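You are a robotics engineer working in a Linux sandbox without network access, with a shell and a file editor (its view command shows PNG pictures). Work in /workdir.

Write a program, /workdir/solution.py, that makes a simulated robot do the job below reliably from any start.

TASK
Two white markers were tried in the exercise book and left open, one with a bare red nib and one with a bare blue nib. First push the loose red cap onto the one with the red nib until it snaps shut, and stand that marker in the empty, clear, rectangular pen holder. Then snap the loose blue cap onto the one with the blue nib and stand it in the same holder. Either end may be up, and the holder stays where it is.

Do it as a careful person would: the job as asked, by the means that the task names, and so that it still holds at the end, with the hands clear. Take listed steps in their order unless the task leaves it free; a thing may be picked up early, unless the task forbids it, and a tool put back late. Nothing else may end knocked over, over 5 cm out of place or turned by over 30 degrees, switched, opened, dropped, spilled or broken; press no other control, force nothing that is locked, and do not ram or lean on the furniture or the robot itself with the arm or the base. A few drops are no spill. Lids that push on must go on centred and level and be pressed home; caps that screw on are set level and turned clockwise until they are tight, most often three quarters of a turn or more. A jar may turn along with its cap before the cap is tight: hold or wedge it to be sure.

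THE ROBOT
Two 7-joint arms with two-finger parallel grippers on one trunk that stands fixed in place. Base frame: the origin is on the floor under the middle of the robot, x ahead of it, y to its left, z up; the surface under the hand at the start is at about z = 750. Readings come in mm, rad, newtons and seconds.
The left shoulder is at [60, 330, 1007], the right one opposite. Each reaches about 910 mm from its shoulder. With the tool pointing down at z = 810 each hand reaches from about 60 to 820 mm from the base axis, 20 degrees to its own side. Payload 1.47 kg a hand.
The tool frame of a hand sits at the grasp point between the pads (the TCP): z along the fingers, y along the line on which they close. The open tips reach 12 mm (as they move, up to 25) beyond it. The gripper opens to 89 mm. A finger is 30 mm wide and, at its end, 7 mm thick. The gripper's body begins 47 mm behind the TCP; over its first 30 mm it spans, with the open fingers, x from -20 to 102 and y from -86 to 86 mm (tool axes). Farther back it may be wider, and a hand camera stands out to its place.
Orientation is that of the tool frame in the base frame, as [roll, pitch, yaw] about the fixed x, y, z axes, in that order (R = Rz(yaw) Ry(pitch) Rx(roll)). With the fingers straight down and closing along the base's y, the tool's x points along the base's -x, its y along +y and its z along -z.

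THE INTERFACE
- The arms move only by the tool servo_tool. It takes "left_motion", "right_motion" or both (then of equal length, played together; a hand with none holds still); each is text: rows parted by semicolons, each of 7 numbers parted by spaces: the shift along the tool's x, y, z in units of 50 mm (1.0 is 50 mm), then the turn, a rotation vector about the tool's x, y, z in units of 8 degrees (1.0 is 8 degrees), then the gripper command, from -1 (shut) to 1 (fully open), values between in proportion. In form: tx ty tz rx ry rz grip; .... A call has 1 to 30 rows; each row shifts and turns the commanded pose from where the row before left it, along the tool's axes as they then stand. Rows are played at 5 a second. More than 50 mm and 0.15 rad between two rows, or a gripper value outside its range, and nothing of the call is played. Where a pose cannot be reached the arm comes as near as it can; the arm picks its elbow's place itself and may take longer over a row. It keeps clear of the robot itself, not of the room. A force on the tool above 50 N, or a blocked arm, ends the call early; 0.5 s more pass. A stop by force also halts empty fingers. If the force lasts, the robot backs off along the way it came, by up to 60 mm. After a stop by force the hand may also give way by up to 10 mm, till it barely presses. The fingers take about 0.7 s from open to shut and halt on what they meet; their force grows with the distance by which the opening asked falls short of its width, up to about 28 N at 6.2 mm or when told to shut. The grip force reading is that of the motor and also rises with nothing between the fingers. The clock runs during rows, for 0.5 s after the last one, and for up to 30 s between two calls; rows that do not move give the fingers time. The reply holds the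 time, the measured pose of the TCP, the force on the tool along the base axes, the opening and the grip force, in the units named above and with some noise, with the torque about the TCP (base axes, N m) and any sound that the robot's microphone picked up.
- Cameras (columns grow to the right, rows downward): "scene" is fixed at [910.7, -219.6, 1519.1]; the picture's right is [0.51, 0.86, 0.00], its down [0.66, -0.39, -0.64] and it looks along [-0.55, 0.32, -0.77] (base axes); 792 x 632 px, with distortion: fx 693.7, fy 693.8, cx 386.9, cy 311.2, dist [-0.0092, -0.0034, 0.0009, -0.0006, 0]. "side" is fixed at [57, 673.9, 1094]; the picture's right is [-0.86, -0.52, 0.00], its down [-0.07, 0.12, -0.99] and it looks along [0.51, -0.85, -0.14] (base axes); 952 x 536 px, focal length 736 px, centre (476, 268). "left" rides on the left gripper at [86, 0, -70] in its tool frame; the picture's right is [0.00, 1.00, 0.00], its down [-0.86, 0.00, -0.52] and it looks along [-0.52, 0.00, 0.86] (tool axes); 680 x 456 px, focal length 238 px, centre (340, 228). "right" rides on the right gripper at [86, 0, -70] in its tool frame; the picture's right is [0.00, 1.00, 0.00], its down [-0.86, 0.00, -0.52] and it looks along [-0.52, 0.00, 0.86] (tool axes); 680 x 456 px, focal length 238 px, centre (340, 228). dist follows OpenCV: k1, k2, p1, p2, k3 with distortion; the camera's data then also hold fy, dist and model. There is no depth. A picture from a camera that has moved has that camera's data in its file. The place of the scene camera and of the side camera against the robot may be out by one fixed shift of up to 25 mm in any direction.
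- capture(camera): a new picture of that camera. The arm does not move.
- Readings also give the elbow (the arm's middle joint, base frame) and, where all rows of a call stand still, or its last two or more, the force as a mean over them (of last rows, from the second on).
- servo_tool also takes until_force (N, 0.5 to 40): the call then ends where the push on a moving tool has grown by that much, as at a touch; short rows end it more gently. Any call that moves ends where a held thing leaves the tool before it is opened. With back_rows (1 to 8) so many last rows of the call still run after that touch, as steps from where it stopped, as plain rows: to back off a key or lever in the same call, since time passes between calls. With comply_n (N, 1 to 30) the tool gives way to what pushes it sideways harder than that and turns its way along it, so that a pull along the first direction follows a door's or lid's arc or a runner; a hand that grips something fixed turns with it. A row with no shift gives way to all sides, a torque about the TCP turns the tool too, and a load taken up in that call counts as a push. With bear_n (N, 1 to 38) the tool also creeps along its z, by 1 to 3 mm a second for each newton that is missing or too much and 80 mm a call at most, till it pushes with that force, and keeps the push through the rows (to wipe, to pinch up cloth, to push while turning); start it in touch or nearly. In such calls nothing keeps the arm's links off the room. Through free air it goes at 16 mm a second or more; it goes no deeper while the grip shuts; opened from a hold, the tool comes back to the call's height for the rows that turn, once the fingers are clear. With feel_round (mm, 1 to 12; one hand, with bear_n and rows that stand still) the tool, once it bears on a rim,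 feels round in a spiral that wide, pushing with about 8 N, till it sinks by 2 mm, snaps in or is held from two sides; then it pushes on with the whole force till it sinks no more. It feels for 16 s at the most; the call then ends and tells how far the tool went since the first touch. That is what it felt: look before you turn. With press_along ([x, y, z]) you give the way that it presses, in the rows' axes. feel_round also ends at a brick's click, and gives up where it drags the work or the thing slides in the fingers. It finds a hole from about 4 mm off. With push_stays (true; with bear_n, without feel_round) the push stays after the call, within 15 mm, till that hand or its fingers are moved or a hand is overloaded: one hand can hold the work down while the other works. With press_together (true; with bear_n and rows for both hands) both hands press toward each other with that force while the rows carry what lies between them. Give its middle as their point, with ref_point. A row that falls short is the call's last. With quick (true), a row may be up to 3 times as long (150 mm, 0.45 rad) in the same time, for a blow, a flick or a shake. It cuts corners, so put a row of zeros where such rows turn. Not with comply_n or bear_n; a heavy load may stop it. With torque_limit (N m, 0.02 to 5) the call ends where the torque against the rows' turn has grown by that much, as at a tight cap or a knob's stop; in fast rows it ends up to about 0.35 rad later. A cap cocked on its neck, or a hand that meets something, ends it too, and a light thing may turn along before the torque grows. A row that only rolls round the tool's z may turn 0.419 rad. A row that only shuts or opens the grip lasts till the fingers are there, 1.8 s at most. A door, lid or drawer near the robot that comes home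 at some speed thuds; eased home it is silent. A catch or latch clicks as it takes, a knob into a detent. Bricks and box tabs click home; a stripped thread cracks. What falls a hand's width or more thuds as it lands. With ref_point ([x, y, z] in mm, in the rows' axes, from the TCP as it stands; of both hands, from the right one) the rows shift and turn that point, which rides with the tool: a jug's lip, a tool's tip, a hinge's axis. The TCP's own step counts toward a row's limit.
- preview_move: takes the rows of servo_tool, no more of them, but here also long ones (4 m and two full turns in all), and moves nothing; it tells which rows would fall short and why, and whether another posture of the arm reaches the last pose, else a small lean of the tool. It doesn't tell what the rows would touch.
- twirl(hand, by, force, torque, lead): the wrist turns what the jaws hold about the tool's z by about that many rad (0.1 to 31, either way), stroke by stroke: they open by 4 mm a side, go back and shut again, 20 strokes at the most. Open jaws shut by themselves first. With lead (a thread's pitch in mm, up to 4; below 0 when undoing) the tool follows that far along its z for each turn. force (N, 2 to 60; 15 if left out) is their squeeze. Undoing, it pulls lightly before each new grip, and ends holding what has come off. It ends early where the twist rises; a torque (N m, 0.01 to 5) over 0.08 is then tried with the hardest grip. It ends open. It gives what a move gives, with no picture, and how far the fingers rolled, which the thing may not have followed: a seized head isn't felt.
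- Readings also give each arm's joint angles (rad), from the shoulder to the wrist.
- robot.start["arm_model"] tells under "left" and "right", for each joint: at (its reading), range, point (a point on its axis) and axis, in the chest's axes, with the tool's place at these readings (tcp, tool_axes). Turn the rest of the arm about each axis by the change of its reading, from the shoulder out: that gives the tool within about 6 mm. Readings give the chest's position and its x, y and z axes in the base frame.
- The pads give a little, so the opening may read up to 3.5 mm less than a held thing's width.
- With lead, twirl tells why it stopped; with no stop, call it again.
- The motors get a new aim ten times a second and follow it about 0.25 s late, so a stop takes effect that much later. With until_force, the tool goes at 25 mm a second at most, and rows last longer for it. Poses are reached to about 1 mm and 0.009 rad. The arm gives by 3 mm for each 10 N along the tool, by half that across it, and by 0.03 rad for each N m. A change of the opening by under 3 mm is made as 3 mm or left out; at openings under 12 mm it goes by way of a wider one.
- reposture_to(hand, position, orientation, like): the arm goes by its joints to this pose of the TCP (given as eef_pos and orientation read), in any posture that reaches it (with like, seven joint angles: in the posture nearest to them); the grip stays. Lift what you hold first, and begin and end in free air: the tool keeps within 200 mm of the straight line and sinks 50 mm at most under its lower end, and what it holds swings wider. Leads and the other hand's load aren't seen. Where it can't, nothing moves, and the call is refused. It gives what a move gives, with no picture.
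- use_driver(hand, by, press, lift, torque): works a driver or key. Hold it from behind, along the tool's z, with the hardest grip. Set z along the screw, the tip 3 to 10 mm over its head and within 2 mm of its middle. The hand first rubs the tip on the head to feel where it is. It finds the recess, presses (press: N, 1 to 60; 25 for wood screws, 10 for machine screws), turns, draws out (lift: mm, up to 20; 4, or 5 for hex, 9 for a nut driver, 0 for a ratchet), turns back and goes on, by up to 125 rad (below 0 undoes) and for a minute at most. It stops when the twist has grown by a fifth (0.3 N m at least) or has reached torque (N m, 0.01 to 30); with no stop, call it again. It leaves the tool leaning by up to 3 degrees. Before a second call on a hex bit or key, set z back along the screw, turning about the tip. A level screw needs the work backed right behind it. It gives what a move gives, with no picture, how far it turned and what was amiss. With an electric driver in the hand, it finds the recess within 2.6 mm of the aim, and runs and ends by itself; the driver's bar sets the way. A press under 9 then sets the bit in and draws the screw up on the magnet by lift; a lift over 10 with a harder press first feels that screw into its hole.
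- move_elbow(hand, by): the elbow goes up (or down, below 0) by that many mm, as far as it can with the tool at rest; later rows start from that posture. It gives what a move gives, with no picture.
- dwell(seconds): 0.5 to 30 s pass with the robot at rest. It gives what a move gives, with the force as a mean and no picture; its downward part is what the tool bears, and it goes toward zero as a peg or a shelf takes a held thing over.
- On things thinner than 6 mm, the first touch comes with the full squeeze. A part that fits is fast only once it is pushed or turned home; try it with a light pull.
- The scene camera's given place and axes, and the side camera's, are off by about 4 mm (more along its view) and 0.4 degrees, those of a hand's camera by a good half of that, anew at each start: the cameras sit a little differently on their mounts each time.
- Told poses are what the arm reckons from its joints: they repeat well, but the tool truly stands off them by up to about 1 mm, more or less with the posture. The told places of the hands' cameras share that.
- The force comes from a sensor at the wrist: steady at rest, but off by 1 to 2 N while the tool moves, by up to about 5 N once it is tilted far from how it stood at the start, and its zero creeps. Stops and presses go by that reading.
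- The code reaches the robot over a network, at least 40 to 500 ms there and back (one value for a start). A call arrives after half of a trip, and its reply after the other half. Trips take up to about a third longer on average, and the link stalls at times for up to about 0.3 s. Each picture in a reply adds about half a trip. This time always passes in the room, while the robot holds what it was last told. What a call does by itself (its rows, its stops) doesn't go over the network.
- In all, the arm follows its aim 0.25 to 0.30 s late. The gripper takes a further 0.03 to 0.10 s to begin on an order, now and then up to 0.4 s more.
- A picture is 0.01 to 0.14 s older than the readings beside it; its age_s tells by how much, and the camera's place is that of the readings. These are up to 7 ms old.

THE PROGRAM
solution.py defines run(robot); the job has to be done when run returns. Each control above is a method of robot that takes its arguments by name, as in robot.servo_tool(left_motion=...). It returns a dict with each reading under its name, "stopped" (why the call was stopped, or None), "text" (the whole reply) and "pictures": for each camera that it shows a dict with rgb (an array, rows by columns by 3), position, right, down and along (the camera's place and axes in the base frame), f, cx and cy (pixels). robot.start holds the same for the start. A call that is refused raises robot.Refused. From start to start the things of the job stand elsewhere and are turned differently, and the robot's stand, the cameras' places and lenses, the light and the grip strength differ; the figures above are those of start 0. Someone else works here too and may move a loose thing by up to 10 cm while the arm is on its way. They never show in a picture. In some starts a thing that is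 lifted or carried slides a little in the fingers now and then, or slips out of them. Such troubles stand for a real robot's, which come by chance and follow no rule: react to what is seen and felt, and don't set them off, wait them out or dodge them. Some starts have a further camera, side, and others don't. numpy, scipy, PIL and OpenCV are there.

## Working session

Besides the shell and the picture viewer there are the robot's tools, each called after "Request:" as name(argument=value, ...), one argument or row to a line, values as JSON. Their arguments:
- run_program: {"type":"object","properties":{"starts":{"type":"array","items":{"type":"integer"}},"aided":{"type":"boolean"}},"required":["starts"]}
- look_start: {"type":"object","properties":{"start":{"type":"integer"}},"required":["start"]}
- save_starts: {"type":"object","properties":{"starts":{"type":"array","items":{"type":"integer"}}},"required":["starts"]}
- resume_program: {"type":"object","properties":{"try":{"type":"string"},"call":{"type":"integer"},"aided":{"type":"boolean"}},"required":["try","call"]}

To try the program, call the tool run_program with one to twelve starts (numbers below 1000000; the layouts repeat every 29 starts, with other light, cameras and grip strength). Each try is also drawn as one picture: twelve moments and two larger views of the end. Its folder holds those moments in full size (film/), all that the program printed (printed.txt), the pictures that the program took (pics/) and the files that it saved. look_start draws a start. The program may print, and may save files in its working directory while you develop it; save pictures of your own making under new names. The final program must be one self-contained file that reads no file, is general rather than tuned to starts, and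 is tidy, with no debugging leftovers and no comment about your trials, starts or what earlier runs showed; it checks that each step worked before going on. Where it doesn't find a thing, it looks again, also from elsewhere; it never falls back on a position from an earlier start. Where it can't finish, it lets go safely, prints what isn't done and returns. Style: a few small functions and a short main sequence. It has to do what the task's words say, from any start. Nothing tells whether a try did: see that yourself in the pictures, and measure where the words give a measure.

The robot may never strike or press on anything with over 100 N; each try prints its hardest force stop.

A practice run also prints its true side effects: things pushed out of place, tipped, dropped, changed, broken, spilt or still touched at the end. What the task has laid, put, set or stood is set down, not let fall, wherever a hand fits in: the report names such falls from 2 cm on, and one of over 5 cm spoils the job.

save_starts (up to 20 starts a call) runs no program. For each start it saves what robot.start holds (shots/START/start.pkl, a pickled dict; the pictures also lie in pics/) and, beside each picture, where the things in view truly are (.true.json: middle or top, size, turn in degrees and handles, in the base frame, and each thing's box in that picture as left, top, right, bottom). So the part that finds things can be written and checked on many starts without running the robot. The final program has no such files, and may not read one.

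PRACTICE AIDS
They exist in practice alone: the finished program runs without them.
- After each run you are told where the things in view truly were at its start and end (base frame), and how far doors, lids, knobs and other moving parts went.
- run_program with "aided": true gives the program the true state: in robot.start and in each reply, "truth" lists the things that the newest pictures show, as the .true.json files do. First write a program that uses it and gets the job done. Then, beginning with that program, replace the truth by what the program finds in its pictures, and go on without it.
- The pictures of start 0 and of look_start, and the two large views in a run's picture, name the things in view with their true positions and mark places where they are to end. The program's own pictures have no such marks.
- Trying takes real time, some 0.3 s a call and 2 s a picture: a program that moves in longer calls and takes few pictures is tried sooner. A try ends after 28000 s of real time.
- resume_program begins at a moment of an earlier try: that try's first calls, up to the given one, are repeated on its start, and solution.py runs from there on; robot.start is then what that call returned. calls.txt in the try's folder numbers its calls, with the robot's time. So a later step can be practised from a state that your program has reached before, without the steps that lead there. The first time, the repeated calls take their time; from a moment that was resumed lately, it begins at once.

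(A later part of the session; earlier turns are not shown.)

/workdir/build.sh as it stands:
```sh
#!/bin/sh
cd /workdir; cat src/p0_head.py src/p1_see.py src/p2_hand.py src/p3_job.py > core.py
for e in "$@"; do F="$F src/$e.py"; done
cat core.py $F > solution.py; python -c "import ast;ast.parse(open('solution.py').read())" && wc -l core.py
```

```bash
cd /workdir && cat src/p2_hand.py src/p3_job.py
```

```text
# ---------------------------------------------------------------- moving

class Hand:
    """One arm with its gripper, its camera and the piece that it holds."""

    def __init__(self, robot, readings, side):
        self.robot, self.readings, self.side = robot, readings, side
        self.sign = 1 if side == "left" else -1
        self.shoulder = np.add(readings["arm_model"][side]["point"][0], readings["chest position"])
        picture = readings["pictures"][side]
        self.eye = (picture["position"] - self.pos) @ self.rot
        self.eye_axes = np.array([picture[key] for key in ("right", "down", "along")]) @ self.rot
        self.grip, self.heard, self.park_x = 1.0, "", 520
        self.piece = self.load = self.taken_as = None

    def read(self, name):
        return np.array(self.readings[f"{self.side}_{name}"], float)

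    @property
    def pos(self):
        return self.read("eef_pos")

    @property
    def rot(self):
        return Rotation.from_euler("xyz", self.read("orientation")).as_matrix()

    @property
    def yaw(self):
        return azimuth(self.rot[:, 1]) + 90

    @property
    def carried(self):
        return Rod(self.pos + self.rot @ self.load.foot, self.rot @ self.load.axis)

    def bearing(self, point):
        return azimuth(point - self.shoulder)

    def distance(self, point):
        return np.linalg.norm((point - self.shoulder)[:2])

    @staticmethod
    def wrist(pos, rot):
        return pos - 247 * rot[:, 2]

    def points(self, pos, rot, span=18):
        """Points that fill the hand, its load and the underside of the forearm at a pose."""
        load = [along(self.load, s) for s in np.linspace(0, self.piece.length, 12)] if self.piece else []
        wrist = self.wrist(pos, rot)
        arm, across = Rod(wrist, unit(self.shoulder - wrist)), heading(self.bearing(wrist) + 90)
        forearm = [along(arm, s) + side * across - 40 * UP for s in range(0, 200, 30) for side in (-50, 0, 50)]
        return np.vstack([pos + np.vstack([hand_shape(span), *load]) @ rot.T, forearm])

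    def raised(self, pos, *rots):
        """The place at or above pos from which nothing hangs below the safe height."""
        return pos + UP * max(0, *(SAFE - self.points(pos, rot)[:, 2].min() for rot in rots))

    def pose_for(self, rod, yaw):
        """The pose that stands the load at rod; the fingers never point upward for it."""
        tilt = np.degrees(np.arctan2(self.load.axis[0], -self.load.axis[2]))
        rot = posture(yaw, min(tilt, 90), up=rod.axis)
        return rod.foot - rot @ self.load.foot, rot

    def turns(self, pos, rot, count):
        """Orientations on the way to a pose, turning the way round that the wrist allows."""
        middle = self.bearing(self.pos) + self.sign * np.degrees(self.read("joint angles")[6]) / 2
        first = middle + wrap(self.yaw - middle)
        last = self.bearing(pos) + wrap(azimuth(rot[:, 1]) + 90 - self.bearing(pos))
        tipped = posture(first).T @ self.rot
        rest = Rotation.from_matrix(tipped.T @ posture(last).T @ rot).as_rotvec()
        count = max(count, int((np.radians(abs(last - first)) + np.linalg.norm(rest)) / 0.14) + 1)
        return [posture(first + (last - first) * t) @ tipped @ Rotation.from_rotvec(rest * t).as_matrix()
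                for t in np.linspace(0, 1, count + 1)]

    def rows(self, pos, rot, step):
        if self.spare_reach(pos, rot) < 0:
            raise Trouble(f"the {self.side} hand does not reach that far")
        rots = self.turns(pos, rot, int(np.linalg.norm(pos - self.pos) / step) + 1)
        shift = (pos - self.pos) / (len(rots) - 1)
        return [[*(shift @ a / 50), *(Rotation.from_matrix(a.T @ b).as_rotvec(degrees=True) / 8)]
                for a, b in zip(rots, rots[1:])]

    def motion(self, rows):
        return {f"{self.side}_motion": ";".join(" ".join(f"{v:.5f}" for v in (*row, self.grip)) for row in rows)}

    def spare_reach(self, pos, rot):
        """How much farther the arm could stretch at a pose."""
        wrist = self.wrist(pos, rot) - self.shoulder
        return 646 - np.linalg.norm(wrist - 76 * unit(wrist - (wrist @ rot[:, 2]) * rot[:, 2]))

    def gets_to(self, pos, rot):
        rows = self.rows(pos, rot, 100)
        rows = rows if len(rows) <= 30 else np.add(rows[:len(rows) // 2 * 2:2], rows[1::2])
        return f"{self.side} hand would fall short" not in self.call("preview_move", **self.motion(rows))

    def call(self, tool, **arguments):
        try:
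            reply = getattr(self.robot, tool)(**arguments)
        except self.robot.Refused as refusal:
            raise Trouble(refusal) from refusal
        self.readings.update(reply)
        self.heard += str(reply.get("heard", ""))
        self.check_load()
        return reply

    def play(self, rows, **options):
        """Play rows; gives True if a touch that was asked for ended them."""
        for first in range(0, len(rows), 30):
            reply = self.call("servo_tool", **self.motion(rows[first:first + 30]), **options)
            if reply["stopped"] and options and "as was asked" in reply["stopped"]:
                return True
            if reply["stopped"]:
                raise Trouble(reply["stopped"])
        return False

    def check_load(self):
        if self.piece and self.read("opening") < 8:
            piece, self.piece = self.piece, None
            piece.place = Rod(at_height(self.pos, DESK), UP)
            raise Trouble(f"the {piece.name} slipped out of the {self.side} hand")

    def shift(self, step):
        self.play([[*(step @ self.rot / 50), 0, 0, 0]])

    def move(self, pos, rot=None):
        self.play(self.rows(pos, self.rot if rot is None else rot, 40) + [[0] * 6])
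        if np.linalg.norm(self.pos - pos) > 12:
            raise Trouble(f"the {self.side} hand fell short")

    def feel(self, pos, rot=None, step=5, force=6):
        """Move gently; gives True if something was touched on the way."""
        return self.play(self.rows(pos, self.rot if rot is None else rot, step), until_force=force)

    def approach(self, pos, rot=None):
        if self.feel(pos, rot):
            self.shift(2 * UP)
        if np.linalg.norm(self.pos - pos) > 10:
            raise Trouble(f"the {self.side} hand met something on its way")

    def travel(self, pos, rot):
        """Go up, across at the safe height and, with the elbow raised, gently down to a pose."""
        rots = self.turns(pos, rot, 4)
        start, above = self.raised(self.pos, *rots), self.raised(pos, rot)
        if start[2] > self.pos[2] + 2:
            self.move(start)
        self.move(self.raised(pos, *rots), rot)
        self.call("move_elbow", hand=self.side, by=400)
        if self.pos[2] > above[2] + 3:
            self.move(above, rot)
        if above[2] > pos[2]:
            sagging = self.read("elbow")[2] < self.shoulder[2] or self.read("joint angles")[5] < 0
            if sagging and self.wrist(pos, rot)[2] < DESK + 120:
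                raise Trouble(f"the {self.side} arm hangs too low to go down to the desk")
            self.approach(pos, rot)

    def park(self):
        self.travel(np.array([self.park_x, self.sign * 330, SAFE + 45]), posture(-self.sign * 60))

    def jaws(self, opening):
        self.grip = opening / 44.5 - 1
        self.play([[0] * 6])

    def grab(self, piece, rod):
        """Shut the jaws on a piece, which they square up and bring into their middle."""
        span = piece.span(rod, self.rot)
        self.jaws(0)
        if abs(self.read("opening") + 1 - span) > 5:
            self.jaws(span + PLAY)
            raise Trouble(f"the {self.side} hand did not get hold of the {piece.name}")
        axis = unit(rod.axis @ self.rot * ((0, 1, 0) if span == piece.length else (1, 0, 1)))
        middle = (along(rod, piece.length / 2) - self.pos) @ self.rot * (1, 0, 1)
        self.load = Rod(middle - piece.length / 2 * axis, axis)
        self.piece, self.taken_as, piece.place = piece, self.rot, None

    def release(self):
        self.piece.place, self.piece = self.carried, None
        self.jaws(self.read("opening") + 1 + PLAY)

    def seek(self, way):
        """Bear lightly on a rim and feel round for the way in."""
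        with suppress(Trouble):     # the search always ends in a stop
            self.play([[0] * 6] * 2, bear_n=8, feel_round=5, press_along=(way @ self.rot).tolist())

    def press(self, way):
        """Push on in small steps, giving way sideways, until a snap is heard; then back off."""
        unloaded, gone = self.read("wrist_force"), 0
        with suppress(Trouble):     # the jolt of the snap may trip the force stop
            while "snap" not in self.heard and gone < 35:
                force = self.read("wrist_force") - unloaded
                if -force @ way > 44:
                    break
                gone += 0.9
                self.shift(0.9 * way + 0.12 * (force - (force @ way) * way))
        self.shift(-(gone + 15) * way)

    def picture(self):
        return self.call("capture", camera=self.side)["pictures"][self.side]

    def look(self):
        return View(self.picture(), self.pos + self.rot @ self.eye, self.eye_axes @ self.rot.T)

    def hover(self, point):
        """Bring the camera straight over a point, or as near as the arm reaches."""
        yaw = self.bearing(point)
        reach = np.clip(self.distance(point) - 57, 280, 690)
        if not self.piece:
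            self.jaws(89)
        self.travel(at_height(self.shoulder + reach * heading(yaw), SAFE + 45), posture(yaw, 20))

    def refit(self, views):
        """Correct how the load sits in the jaws from both cameras' views; gives the change."""
        before, pos, rot, piece = self.carried, self.pos, self.rot, self.piece
        for view in views:
            near = np.copysign([piece.radius - 1, piece.radius + 8], (view.eye - pos) @ rot[:, 1])
            view.hide(pos + np.array(list(product((-16, 16), near, (-40, 25)))) @ rot.T)

        def slid(p):
            axis = Rotation.from_rotvec(2 * p[2] * rot[:, 1], degrees=True).apply(before.axis)
            return Rod(along(before, piece.mark) + rot @ (p[0], 0, p[1]) - piece.mark * axis, axis)

        def score(p):
            rod = slid(p)
            seen = sum(weight * view.contrast(layer, outline, rod)
                       for view in views for weight, layer, outline in piece.parts)
            return seen / len(views) - 0.002 * np.linalg.norm(p)

        shifts = range(-15, 16, 3)
        best, slide = climb(score, max(product(shifts, shifts, range(-15, 16, 5)), key=score), (1.5, 1.5, 1.5))
        if best < 0.35:
            raise Trouble(f"the {piece.name} is not seen in the {self.side} hand")
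        rod = slid(slide)
        self.load = Rod((rod.foot - pos) @ rot, rod.axis @ rot)
        return np.linalg.norm(slide)


# ---------------------------------------------------------------- the job

def grip_standing(cap, yaw, tilt):
    """The pose that takes a standing cap with the fingertips 14 mm above its mouth."""
    rot = posture(yaw, tilt, up=cap.axis)
    height = 14 + 11 * np.cos(np.radians(tilt)) + 15 * abs(np.sin(np.radians(tilt)))
    return along(cap, height) - 14 * rot[:, 2], rot


def grip_lying(rod, spot, skew, tilt, roll):
    """The pose that takes a lying piece with the fingertips just clear of the desk."""
    rot = posture(azimuth(rod.axis) + skew, tilt, roll)
    return at_height(along(rod, spot) - 18 * rot[:, 2], DESK + 1.5 - (hand_shape(17) @ rot[2]).min()), rot


def grips(piece, makeshift=False):
    """Ways to take a piece from the desk, as (cost, pos, rot); makeshift ones cannot stand it upright."""
    rod = piece.place
    if stands(rod):
        for yaw, tilt in product(range(-180, 180, 15), (0, 15, -15, 30, -30)):
            yield abs(tilt) / 7 + abs(yaw) / 60, *grip_standing(rod, yaw, tilt)
    elif makeshift:
        ways = list(product((0.2, 0.5, 0.7), (0, 180), (0, 12, -12)))
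        ways += [(0.5, skew, 0) for skew in (90, -90) if piece.is_cap]
        for (part, skew, roll), tilt in product(ways, range(-45, 46, 15)):
            cost = abs(tilt) / 10 + abs(roll) / 3 + 10 * abs(part - 0.5)
            yield cost, *grip_lying(rod, part * piece.length, skew, tilt, roll)
    else:
        tilts = (-30,) if piece.is_cap else (0, 8, 16)
        for (rank, spot), tilt, roll, skew in product(enumerate(piece.grips), tilts, (0, 7, -7), (0, 10, -10)):
            cost = (rank + abs(roll) + abs(skew)) / 2 + abs(tilt) / 3
            yield cost, *grip_lying(rod, spot, skew, tilt, roll)


class Job:
    """What is known of the desk, and the steps of the work."""

    def __init__(self, robot):
        readings = dict(robot.start)
        self.hands = [Hand(robot, readings, side) for side in ("right", "left")]
        self.steady, self.capper = self.hands
        self.pens = [Pen(colour, **shape) for colour, shape in MARKERS.items()]
        self.holder = Holder()
        self.bare = []          # free spots of the desk
        self.filled = []        # where caps stand out of the holder, from its foot
        self.chosen = []        # poses that were tried for the pen in hand
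        self.patience = 0       # attempts that are left for it

    def survey(self, robot):
        """Look over the desk with both hands, after gauging their cameras."""
        views = []
        for hand in self.hands:
            hand.park()
        for hand in self.hands:
            hand.hover(np.array([540, hand.sign * 100, DESK]))
            hand.eye = camera_place([robot.start["pictures"][hand.side], hand.picture()], hand.eye, hand.eye_axes)
            views.append(hand.look())
            hand.park()
        for thing in [self.holder] + [piece for pen in self.pens for piece in (pen.marker, pen.cap)]:
            score, place = best_of(guess for view in views for guess in thing.guesses(view))
            if score > 0.7 * thing.sure:
                thing.place = place
        grid = np.mgrid[320:700:20, -300:301:20, DESK:DESK + 1].reshape(3, -1).T
        self.bare = grid[views[0].bare(grid) | views[1].bare(grid)]
        for hand in self.hands:
            hand.park_x = min(self.bare[:, 0], default=400) + 140
        if sum(pen.marker.place.foot[1] - pen.cap.place.foot[1]
               for pen in self.pens if pen.marker.place and pen.cap.place) > 0:
            self.capper, self.steady = self.hands

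    def find(self, thing):
        """Look where a thing was last, then all over the desk, until it is seen from close by."""
        spots = [np.array([x, y, DESK]) for x in (520, 400, 650) for y in (0, 200, -200)]
        for spot in ([self.middle(thing, thing.place)] if thing.place else []) + spots:
            for _ in range(2):
                score, place = best_of(thing.guesses(self.look_at(spot)))
                if score < 0.6 * thing.sure:
                    break
                looked_at, spot = spot, self.middle(thing, place)
                if score > thing.sure and np.linalg.norm(spot - looked_at) < 70:
                    thing.place = place
                    return place
        self.patience -= 8
        raise Trouble(f"the {thing.name} is not found")

    @staticmethod
    def middle(thing, place):
        return at_height(along(place, thing.length / 2) if isinstance(place, Rod) else place.foot, DESK)

    def other(self, hand):
        return self.hands[hand is self.hands[0]]

    def look_at(self, spot):
        """A view from above by the handier hand; the other keeps out of its way."""
        hand = min(self.hands, key=lambda h: h.distance(spot) + 300 * bool(h.piece))
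        self.clear_away(self.other(hand))
        hand.hover(spot)
        return hand.look()

    @staticmethod
    def clear_away(hand):
        if hand.sign * hand.pos[1] < 320 or hand.pos[2] < SAFE:
            hand.park()

    def room(self, points, but=None):
        """The least distance from these points to the holder and to the pieces."""
        box, points = self.holder.place, np.asarray(points)
        local = np.abs((points - box.foot) @ np.column_stack([heading(box.yaw), heading(box.yaw + 90)]))
        outside = np.column_stack([local - HOLDER_HALF, points[:, 2] - HOLDER_RIM])
        room = np.linalg.norm(np.maximum(outside, 0), axis=1).min()
        rods = [(piece.place, piece.length) for pen in self.pens for piece in (pen.marker, pen.cap, pen.whole)
                if piece.place and piece is not but]
        rods += [(Rod(box.foot + top - 40 * UP, UP), 60) for top in self.filled]
        for rod, length in rods:
            nearest = along(rod, np.clip((points - rod.foot) @ rod.axis, 0, length)[:, None])
            room = min(room, np.linalg.norm(points - nearest, axis=1).min() - 9)
        return room

    def choose(self, hand, options, wanted, but=None):
        """Of (cost, pos, rot) options, the cheapest reachable pose with about `wanted` mm of room."""
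        rated = []
        for cost, pos, rot in options:
            twist = wrap(azimuth(rot[:, 1]) + 90 - hand.bearing(pos))
            ways_out = hand.raised(pos, rot), pos - 60 * rot[:, 2]
            if abs(twist) < 171 and min(hand.spare_reach(point, rot) for point in ways_out) > 14:
                room = self.room(hand.points(pos, rot, but.span(but.place, rot) if but else 18), but)
                tried = sum(np.linalg.norm(pos - p) < 30 and np.linalg.norm(rot - r) < 0.2
                            for p, r in self.chosen[-8:])
                if room > wanted / 8:
                    rated.append((cost + 12 * tried - min(room, wanted), pos, rot))
        for _, pos, rot in sorted(rated, key=lambda option: option[0])[:20]:
            if hand.gets_to(hand.raised(pos, rot), rot):
                self.chosen.append((pos, rot))
                return pos, rot
        raise NoRoom(f"the {hand.side} hand has no room")

    def take(self, hand, piece, options):
        """Lift a piece by the best of these grips, after a last look from just above it."""
        self.clear_away(self.other(hand))
        rod, (pos, rot) = piece.place, self.choose(hand, options, 14, piece)
        hand.jaws(piece.span(rod, rot) + PLAY)
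        hand.travel(pos + 35 * UP, rot)
        sightings = [guess for guess in piece.guesses(hand.look()) if guess[0] > piece.sure]
        _, seen = best_of((score, seen) for score, seen in sightings or [(0, rod)]
                          if seen.axis @ rod.axis > 0.98 and np.linalg.norm(seen.foot - rod.foot) < 12)
        if not seen:
            raise Trouble(f"the {piece.name} is no longer where it was")
        shift = along(seen, piece.grips[0]) - along(rod, piece.grips[0])
        hand.approach(pos + shift + 30 * UP)
        hand.approach(pos + shift, rot)
        hand.grab(piece, seen)
        hand.move(hand.raised(hand.pos, rot))

    def pick(self, hand, piece):
        """Take a piece so that it can be stood upright; one that lies badly is only moved elsewhere."""
        with suppress(NoRoom):
            return self.take(hand, piece, grips(piece))
        self.empty_hands()
        for helper in sorted(self.hands, key=lambda h: h.distance(piece.place.foot)):
            with suppress(NoRoom):
                self.take(helper, piece, grips(piece, makeshift=True))
                break
        self.empty_hands()
        raise Trouble(f"the {piece.name} lay badly")

    def set_down(self, hand, options):
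        """Lower the hand's load till it touches the desk, in the best of these poses."""
        pos, rot = self.choose(hand, options, 38)
        if hand.sign * (pos[1] - self.other(hand).pos[1]) < 160:
            self.clear_away(self.other(hand))
        hand.travel(pos + 25 * UP, rot)
        if not hand.feel(pos - 18 * UP, step=1.5, force=4):
            raise Trouble(f"the {hand.piece.name} did not touch the desk")

    def lay_down(self, hand):
        """Put the hand's load on an open spot of the desk, the same side up as it was taken."""
        ends = [hand.taken_as @ along(hand.load, s) for s in (0, hand.piece.length)]
        axis, options = unit(ends[1] - ends[0]), []
        home = hand.park_x, 130 * (self.capper if hand.piece.is_cap else self.steady).sign, DESK
        height = DESK - min(end[2] for end in ends) + hand.piece.radius * (axis[2] < 0.5)
        for spot, yaw in product(self.bare, (90, -90)):
            rot = posture(yaw) @ posture(azimuth(axis)).T @ hand.taken_as
            cost = np.linalg.norm((spot - home) / (4, 8, 1)) - min(self.room([spot]), 130) / 4
            options.append((cost, at_height(spot, height), rot))
        self.clear_away(self.other(hand))
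        self.set_down(hand, options)
        hand.release()

    def empty_hands(self):
        for hand in self.hands:
            if hand.piece:
                self.lay_down(hand)

    def stand_up(self, hand):
        """Stand the hand's load on a free spot of the desk that the other hand reaches too."""
        options = []
        for spot, turn in product(self.bare, range(36, 85, 12)):
            pos, rot = hand.pose_for(Rod(spot + 2 * UP, UP), hand.bearing(spot) - hand.sign * turn)
            cost = (spot[0] - hand.park_x) ** 2 / 1000 + abs(spot[1]) / 20 + (turn - 64) ** 2 / 40
            if self.capper.distance(spot) < 610 and hand.distance(hand.wrist(pos, rot)) > 345:
                top = pos + rot @ along(hand.load, hand.piece.length)
                options.append((cost - min(self.room([top]), 100) / 2, pos, rot))
        self.set_down(hand, options)

    def prepare(self, pen):
        """Find the pieces of a pen, empty the hands and stand a lying cap on its mouth."""
        for piece in [pen.whole] if pen.snapped else [pen.cap, pen.marker]:
            if all(hand.piece is not piece for hand in self.hands):
                self.find(piece)
        self.empty_hands()
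        if not pen.snapped and not stands(pen.cap.place):
            self.pick(self.capper, pen.cap)
            self.stand_up(self.capper)
            self.capper.release()
            if not stands(self.find(pen.cap)):
                raise Trouble(f"the {pen.cap.name} fell over")

    def put_cap_on(self, pen, yaw):
        """Line the cap up with the nib, slide it on and press it home."""
        def gap():
            return (capper.carried.foot - marker.foot) @ marker.axis - pen.seat

        steady, capper = self.steady, self.capper
        for _ in range(3):
            marker = steady.carried
            beside = along(marker, pen.marker.length + 22) - 15 * heading(yaw)
            capper.travel(*capper.pose_for(Rod(beside, marker.axis), yaw))
            views = capper.look(), steady.look()
            if max(steady.refit(views), capper.refit(views)) < 5:
                break
        marker = steady.carried
        if -steady.load.foot[0] / steady.load.axis[0] > pen.seat - 16:
            raise Trouble(f"the {pen.marker.name} has slid in the fingers")
        capper.move(*capper.pose_for(Rod(along(marker, pen.marker.length + 8), marker.axis), yaw))
        capper.heard = ""
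        capper.feel(*capper.pose_for(Rod(along(marker, pen.seat - 8), marker.axis), yaw), step=1.5, force=8)
        if gap() > 9:
            capper.seek(-marker.axis)
        if gap() > 9:
            raise Trouble(f"the {pen.cap.name} does not slide over the nib")
        top = along(marker, pen.seat + gap() + pen.cap.length)
        capper.release()
        pen.cap.place = None
        with reported():
            capper.move(capper.pos + 42 * marker.axis)
            if "snap" not in capper.heard:
                capper.move(top + 40 * marker.axis, posture(yaw, up=marker.axis))
                capper.jaws(0)
                capper.feel(top + 15 * marker.axis, step=1.5, force=5)
                capper.press(-marker.axis)
        if "snap" in capper.heard:
            pen.snapped, steady.piece = True, pen.whole

    def grip_by_cap(self, pen, marker, yaw):
        """The pose that takes a standing marker by its cap, the more tipped the farther the holder is."""
        tilt = np.clip((self.capper.distance(self.holder.place.foot) - 500) / 5, 15, 45)
        return grip_standing(Rod(along(marker, pen.seat), marker.axis), yaw, tilt)

    def hand_over(self, pen, yaw):
        """Take the standing marker by its cap; a cap that has not snapped is taken off again."""
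        steady, capper = self.steady, self.capper
        marker = steady.carried
        pos, rot = self.grip_by_cap(pen, marker, yaw)
        capper.jaws(2 * pen.cap.radius + PLAY)
        capper.travel(pos + 40 * marker.axis, rot)
        capper.approach(pos)
        if not pen.snapped:
            capper.grab(pen.cap, Rod(along(marker, pen.seat), marker.axis))
            capper.move(pos + 40 * marker.axis)
            raise Trouble(f"the {pen.cap.name} did not snap shut")
        capper.grab(pen.whole, marker)
        steady.release()
        pen.whole.place = None
        steady.move(steady.pos - 60 * steady.rot[:, 2])

    def slot(self):
        """Where in the holder the next marker stands, and how it leans into its corner."""
        box = self.holder.place
        away = -self.filled[0] if self.filled else box.foot - self.capper.shoulder
        end, side = (np.copysign(1, away @ heading(a)) * heading(a) for a in (box.yaw, box.yaw + 90))
        return box.foot + 20 * end, unit(99 * UP + 10 * end + 14 * side)

    def stand_in_holder(self, pen):
        """Lower the marker to the holder's floor, lean it into a corner and let go."""
        capper, watcher = self.capper, self.steady
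        foot, _ = self.slot()
        over = Rod(at_height(foot, SAFE), UP)
        _, rot = self.choose(capper, [(abs(turn) / 10, *capper.pose_for(over, capper.bearing(foot) + turn))
                                      for turn in range(-60, 61, 15)], 8)
        self.clear_away(watcher)
        capper.travel(*capper.pose_for(over, azimuth(rot[:, 1]) + 90))
        yaw = watcher.bearing(foot) - watcher.sign * 50
        watcher.jaws(89)
        watcher.travel(at_height(foot - 160 * heading(yaw), SAFE + 60), posture(yaw, 70))
        views = capper.look(), watcher.look()
        capper.refit(views)
        score, box = best_of(guess for view in views for guess in self.holder.guesses(view))
        if score < 0.7 * self.holder.sure or np.linalg.norm(box.foot - self.holder.place.foot) > 25:
            raise Trouble("the holder is no longer where it was")
        self.holder.place = box
        (foot, lean), yaw = self.slot(), capper.yaw
        capper.move(*capper.pose_for(Rod(at_height(foot, SAFE), UP), yaw))
        capper.approach(*capper.pose_for(Rod(foot + 35 * UP, UP), yaw))
        if not capper.feel(*capper.pose_for(Rod(foot - 12 * UP, UP), yaw), step=1.5, force=3):
            raise Trouble(f"the {pen.whole.name} did not reach the holder's floor")
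        capper.feel(*capper.pose_for(Rod(capper.carried.foot + 2 * UP, lean), yaw), step=2, force=4)
        capper.release()
        capper.move(capper.pos + 50 * lean)

    def in_holder(self, pen):
        """Where two views agree that this pen's cap stands out of the holder, from its foot; else None."""
        foot = self.find(self.holder).foot
        views = [self.look_at(foot + side * heading(90)) for side in (-40, 40)]
        pairs = product(*(view.patches(pen.cap.colour, DESK + pen.whole.mark, pen.cap.area) for view in views))
        tops = [(a + b) / 2 - foot for a, b in pairs if np.linalg.norm(a - b) < 18]
        return next((top for top in tops if np.linalg.norm(top[:2]) < 70), None)

    def fetch_capped(self, pen):
        """Get the marker into the capper's hand with its cap on, from however the pieces lie."""
        steady, capper = self.steady, self.capper
        self.prepare(pen)
        if pen.snapped and stands(pen.whole.place):
            ways = [(abs(yaw) / 20, *self.grip_by_cap(pen, pen.whole.place, yaw)) for yaw in range(-180, 180, 15)]
            return self.take(capper, pen.whole, ways)
        self.pick(steady, pen.whole if pen.snapped else pen.marker)
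        if not pen.snapped:
            self.pick(capper, pen.cap)
        steady.check_load()
        self.stand_up(steady)
        yaw = steady.yaw + steady.sign * 120
        if not pen.snapped:
            self.put_cap_on(pen, yaw)
        self.hand_over(pen, yaw)

    def withdraw(self):
        for hand in (self.capper, self.steady) * 2:
            with reported():
                hand.check_load()
                self.clear_away(hand)

    def finish(self, pen):
        """Cap one marker and stand it in the holder; gives True once it is seen there."""
        self.chosen, self.patience = [], 25
        while self.patience > 0:
            self.patience -= 1
            with reported():
                top = self.in_holder(pen) if pen.snapped and not any(h.piece for h in self.hands) else None
                if top is not None:
                    pen.whole.place = None
                    self.filled.append(top)
                    return True
                self.find(self.holder)
                if self.capper.piece is not pen.whole:
                    self.fetch_capped(pen)
                self.stand_in_holder(pen)
            self.withdraw()
        return False

    def let_go(self):
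        """Put down whatever is still held, and get the hands clear."""
        for _ in range(3):
            with reported():
                self.empty_hands()
            self.withdraw()


def run(robot):
    job = Job(robot)
    for _ in range(3):
        with reported():
            job.survey(robot)
            break
    for number, pen in enumerate(job.pens):
        if not job.finish(pen):
            for rest in job.pens[number:]:
                print(f"Not done: the {rest.cap.colour} marker is not capped and standing in the holder.")
            break
    job.let_go()
```

```bash
cd /workdir && ./build.sh dbg && cat src/dbg.py && cat lg.sh
```

```text
900 core.py


# ================= debug wrapper
import builtins, pickle, traceback
np.set_printoptions(precision=1,suppress=True,linewidth=200)
def print(*a):
    with open('log.txt','a') as f: builtins.print(*a,file=f)
TR={}; CNT=[0]; CALLS=[0]; RB=[None]
TN={'red open marker':'red whiteboard marker','blue open marker':'blue big-tank marker','red capped marker':'red whiteboard marker','blue capped marker':'blue big-tank marker','red marker':'red whiteboard marker','blue marker':'blue big-tank marker','red cap':'red whiteboard marker cap','blue cap':'blue big-tank marker cap','capped red marker':'red whiteboard marker','capped blue marker':'blue big-tank marker','pen holder':'pen holder'}
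class Wrap:
    def __init__(s,r): s.r=r; s.start=r.start; s.Refused=r.Refused; s.clock=0
    def __getattr__(s,k):
        def f(**kw):
            out=getattr(s.r,k)(**kw); CALLS[0]+=1; s.clock=out.get('clock',s.clock)
            for t in out.get('truth',[]): TR[t['name']]=t
            if k=='servo_tool' and (out.get('heard') or (out['stopped'] and 'as was asked' not in out['stopped'])): print('    !',s.clock,out.get('heard'),out['stopped'])
            if k=='servo_tool' and any('out of reach' in q for q in out): print('    reach',s.clock,[(q[:5],str(v)[:150]) for q,v in out.items() if 'out of reach' in q])
            if k=='move_elbow' and out['stopped']: print('    elbow',out['stopped'])
            if k=='preview_move' and any('fall short' in q for q in out): print('    preview',[str(v)[:150] for q,v in out.items() if 'fall short' in q])
            return out
        return f
def terr(piece,rod):
    t=TR.get(TN[piece.name])
    if not t or rod is None: return ''
    if isinstance(rod,Box): return 'err %s %.0f'%((rod.foot-t['centre'])[:2],wrap(2*(rod.yaw-t['yaw']))/2)
    L=piece.length if 'capped' not in piece.name else (141 if 'red' in piece.name else 120)
    return 'err %s tilt %.0f/%s yaw %.0f/%s'%(along(rod,L/2)-t['centre'],np.degrees(np.arccos(np.clip(rod.axis[2],-1,1))),t['tilt'],azimuth(rod.axis),t['yaw'])
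def hook(cls,name,after):
    old=getattr(cls,name)
    def new(self,*a,**k):
        r=old(self,*a,**k); after(self,r,*a,**k); return r
    setattr(cls,name,new)
_pic=Hand.picture
def picture(self):
    p=_pic(self); self.last=p; return p
Hand.picture=picture
def _look(self,v):
    CNT[0]+=1; v.n=CNT[0]; import sys; who=sys._getframe(2).f_code.co_name
    pickle.dump(dict(pic=self.last,eye=v.eye,axes=v.axes,T=dict(TR),side=self.side,pos=self.pos,rot=self.rot,hands=[(h.pos,h.rot,h.piece and h.piece.name,h.load and tuple(h.load)) for h in JOB[0].hands]),open('v%02d_%s_%s.pkl'%(v.n,self.side[0],who.strip('<>')),'wb'))
hook(Hand,'look',_look)
_best=best_of
def best_of(g):
    g=sorted(g,key=lambda x:-x[0]); print('      v%d'%CNT[0],' '.join('%.2f'%x[0] for x in g[:3])); return _best(g)
hook(Job,'find',lambda s,r,t:print('  found',t.name,r.foot,terr(t,r)))
def _ch(s,r,h,o,w,b=None): print('  chose',h.side,r[0],Rotation.from_matrix(r[1]).as_euler('ZXY',degrees=True),'room %.0f'%s.room(h.points(*r,b.span(b.place,r[1]) if b else 18),b))
hook(Job,'choose',_ch)
hook(Hand,'grab',lambda s,r,p,rod:print('  grab',s.side,p.name,s.read('opening'),terr(p,rod),'t',RB[0].clock,'call',CALLS[0]))
_climb=climb; LC=[None]
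def climb(*a):
    LC[0]=_climb(*a); return LC[0]
hook(Hand,'refit',lambda s,r,v:print('  refit',s.piece.name,'v%d score %.2f'%(v[0].n,LC[0][0]),LC[0][1],terr(s.piece,s.carried)))
def _mv(s,r,pos,rot=None):
    e=np.linalg.norm(s.pos-pos); a=0 if rot is None else np.degrees(Rotation.from_matrix(s.rot.T@rot).magnitude())
    if e>4 or a>2: print('    short',s.side,pos,s.pos-pos,'%.1f'%a,np.round(s.read('joint angles'),2).tolist())
hook(Hand,'move',_mv)
def _feel(s,r,pos,rot=None,step=5,force=6):
    if r or step<5: print('  feel',s.side,r,'left',s.pos-pos,'foot',s.carried.foot if s.piece else '','F',s.read('wrist_force'),'el %.0f J1 %.2f J2 %.2f J7 %.2f'%(s.read('elbow')[2],*s.read('joint angles')[[0,1,6]]))
    elif np.linalg.norm(s.pos-pos)>3: print('    short feel',s.side,s.pos-pos,np.round(s.read('joint angles'),2).tolist())
hook(Hand,'feel',_feel)
FS=[]
hook(Hand,'shift',lambda s,r,w:FS.append(s.read('wrist_force')))
def _pr(s,r,w): print('  press','snap' in s.heard,len(FS),*FS[-4:],s.pos); FS.clear()
hook(Hand,'press',_pr)
hook(Hand,'seek',lambda s,r,w:print('  seek',s.carried.foot,s.readings.get('the %s tool went since the first touch'%s.side)))
hook(Job,'lay_down',lambda s,r,h:print('  laid down'))
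hook(Job,'in_holder',lambda s,r,p:print('  in holder',r,[TR.get(TN[p.whole.name],{}).get(k) for k in('centre','tilt')],'t',RB[0].clock))
JOB=[None]
def _init(s,r,robot): JOB[0]=s
hook(Job,'__init__',_init)
_run=run
def run(robot):
    RB[0]=Wrap(robot)
    try: _run(RB[0])
    except Exception: print(traceback.format_exc())
    print('END t',RB[0].clock,'calls',CALLS[0])
#!/bin/sh
# brief log: troubles, choices for standing, end
for d in "$@"; do echo "== $d"; grep -vE '^      v|^  (found|grab|refit|chose|feel|press|in holder)|snap None' $d/log.txt | cut -c1-170; grep -E '^  (chose).*-90\.' $d/log.txt | grep -v ' 180\. *\]' | cut -c1-80 | head -4; grep -E '^  (in holder)' $d/log.txt | cut -c1-80; done
```

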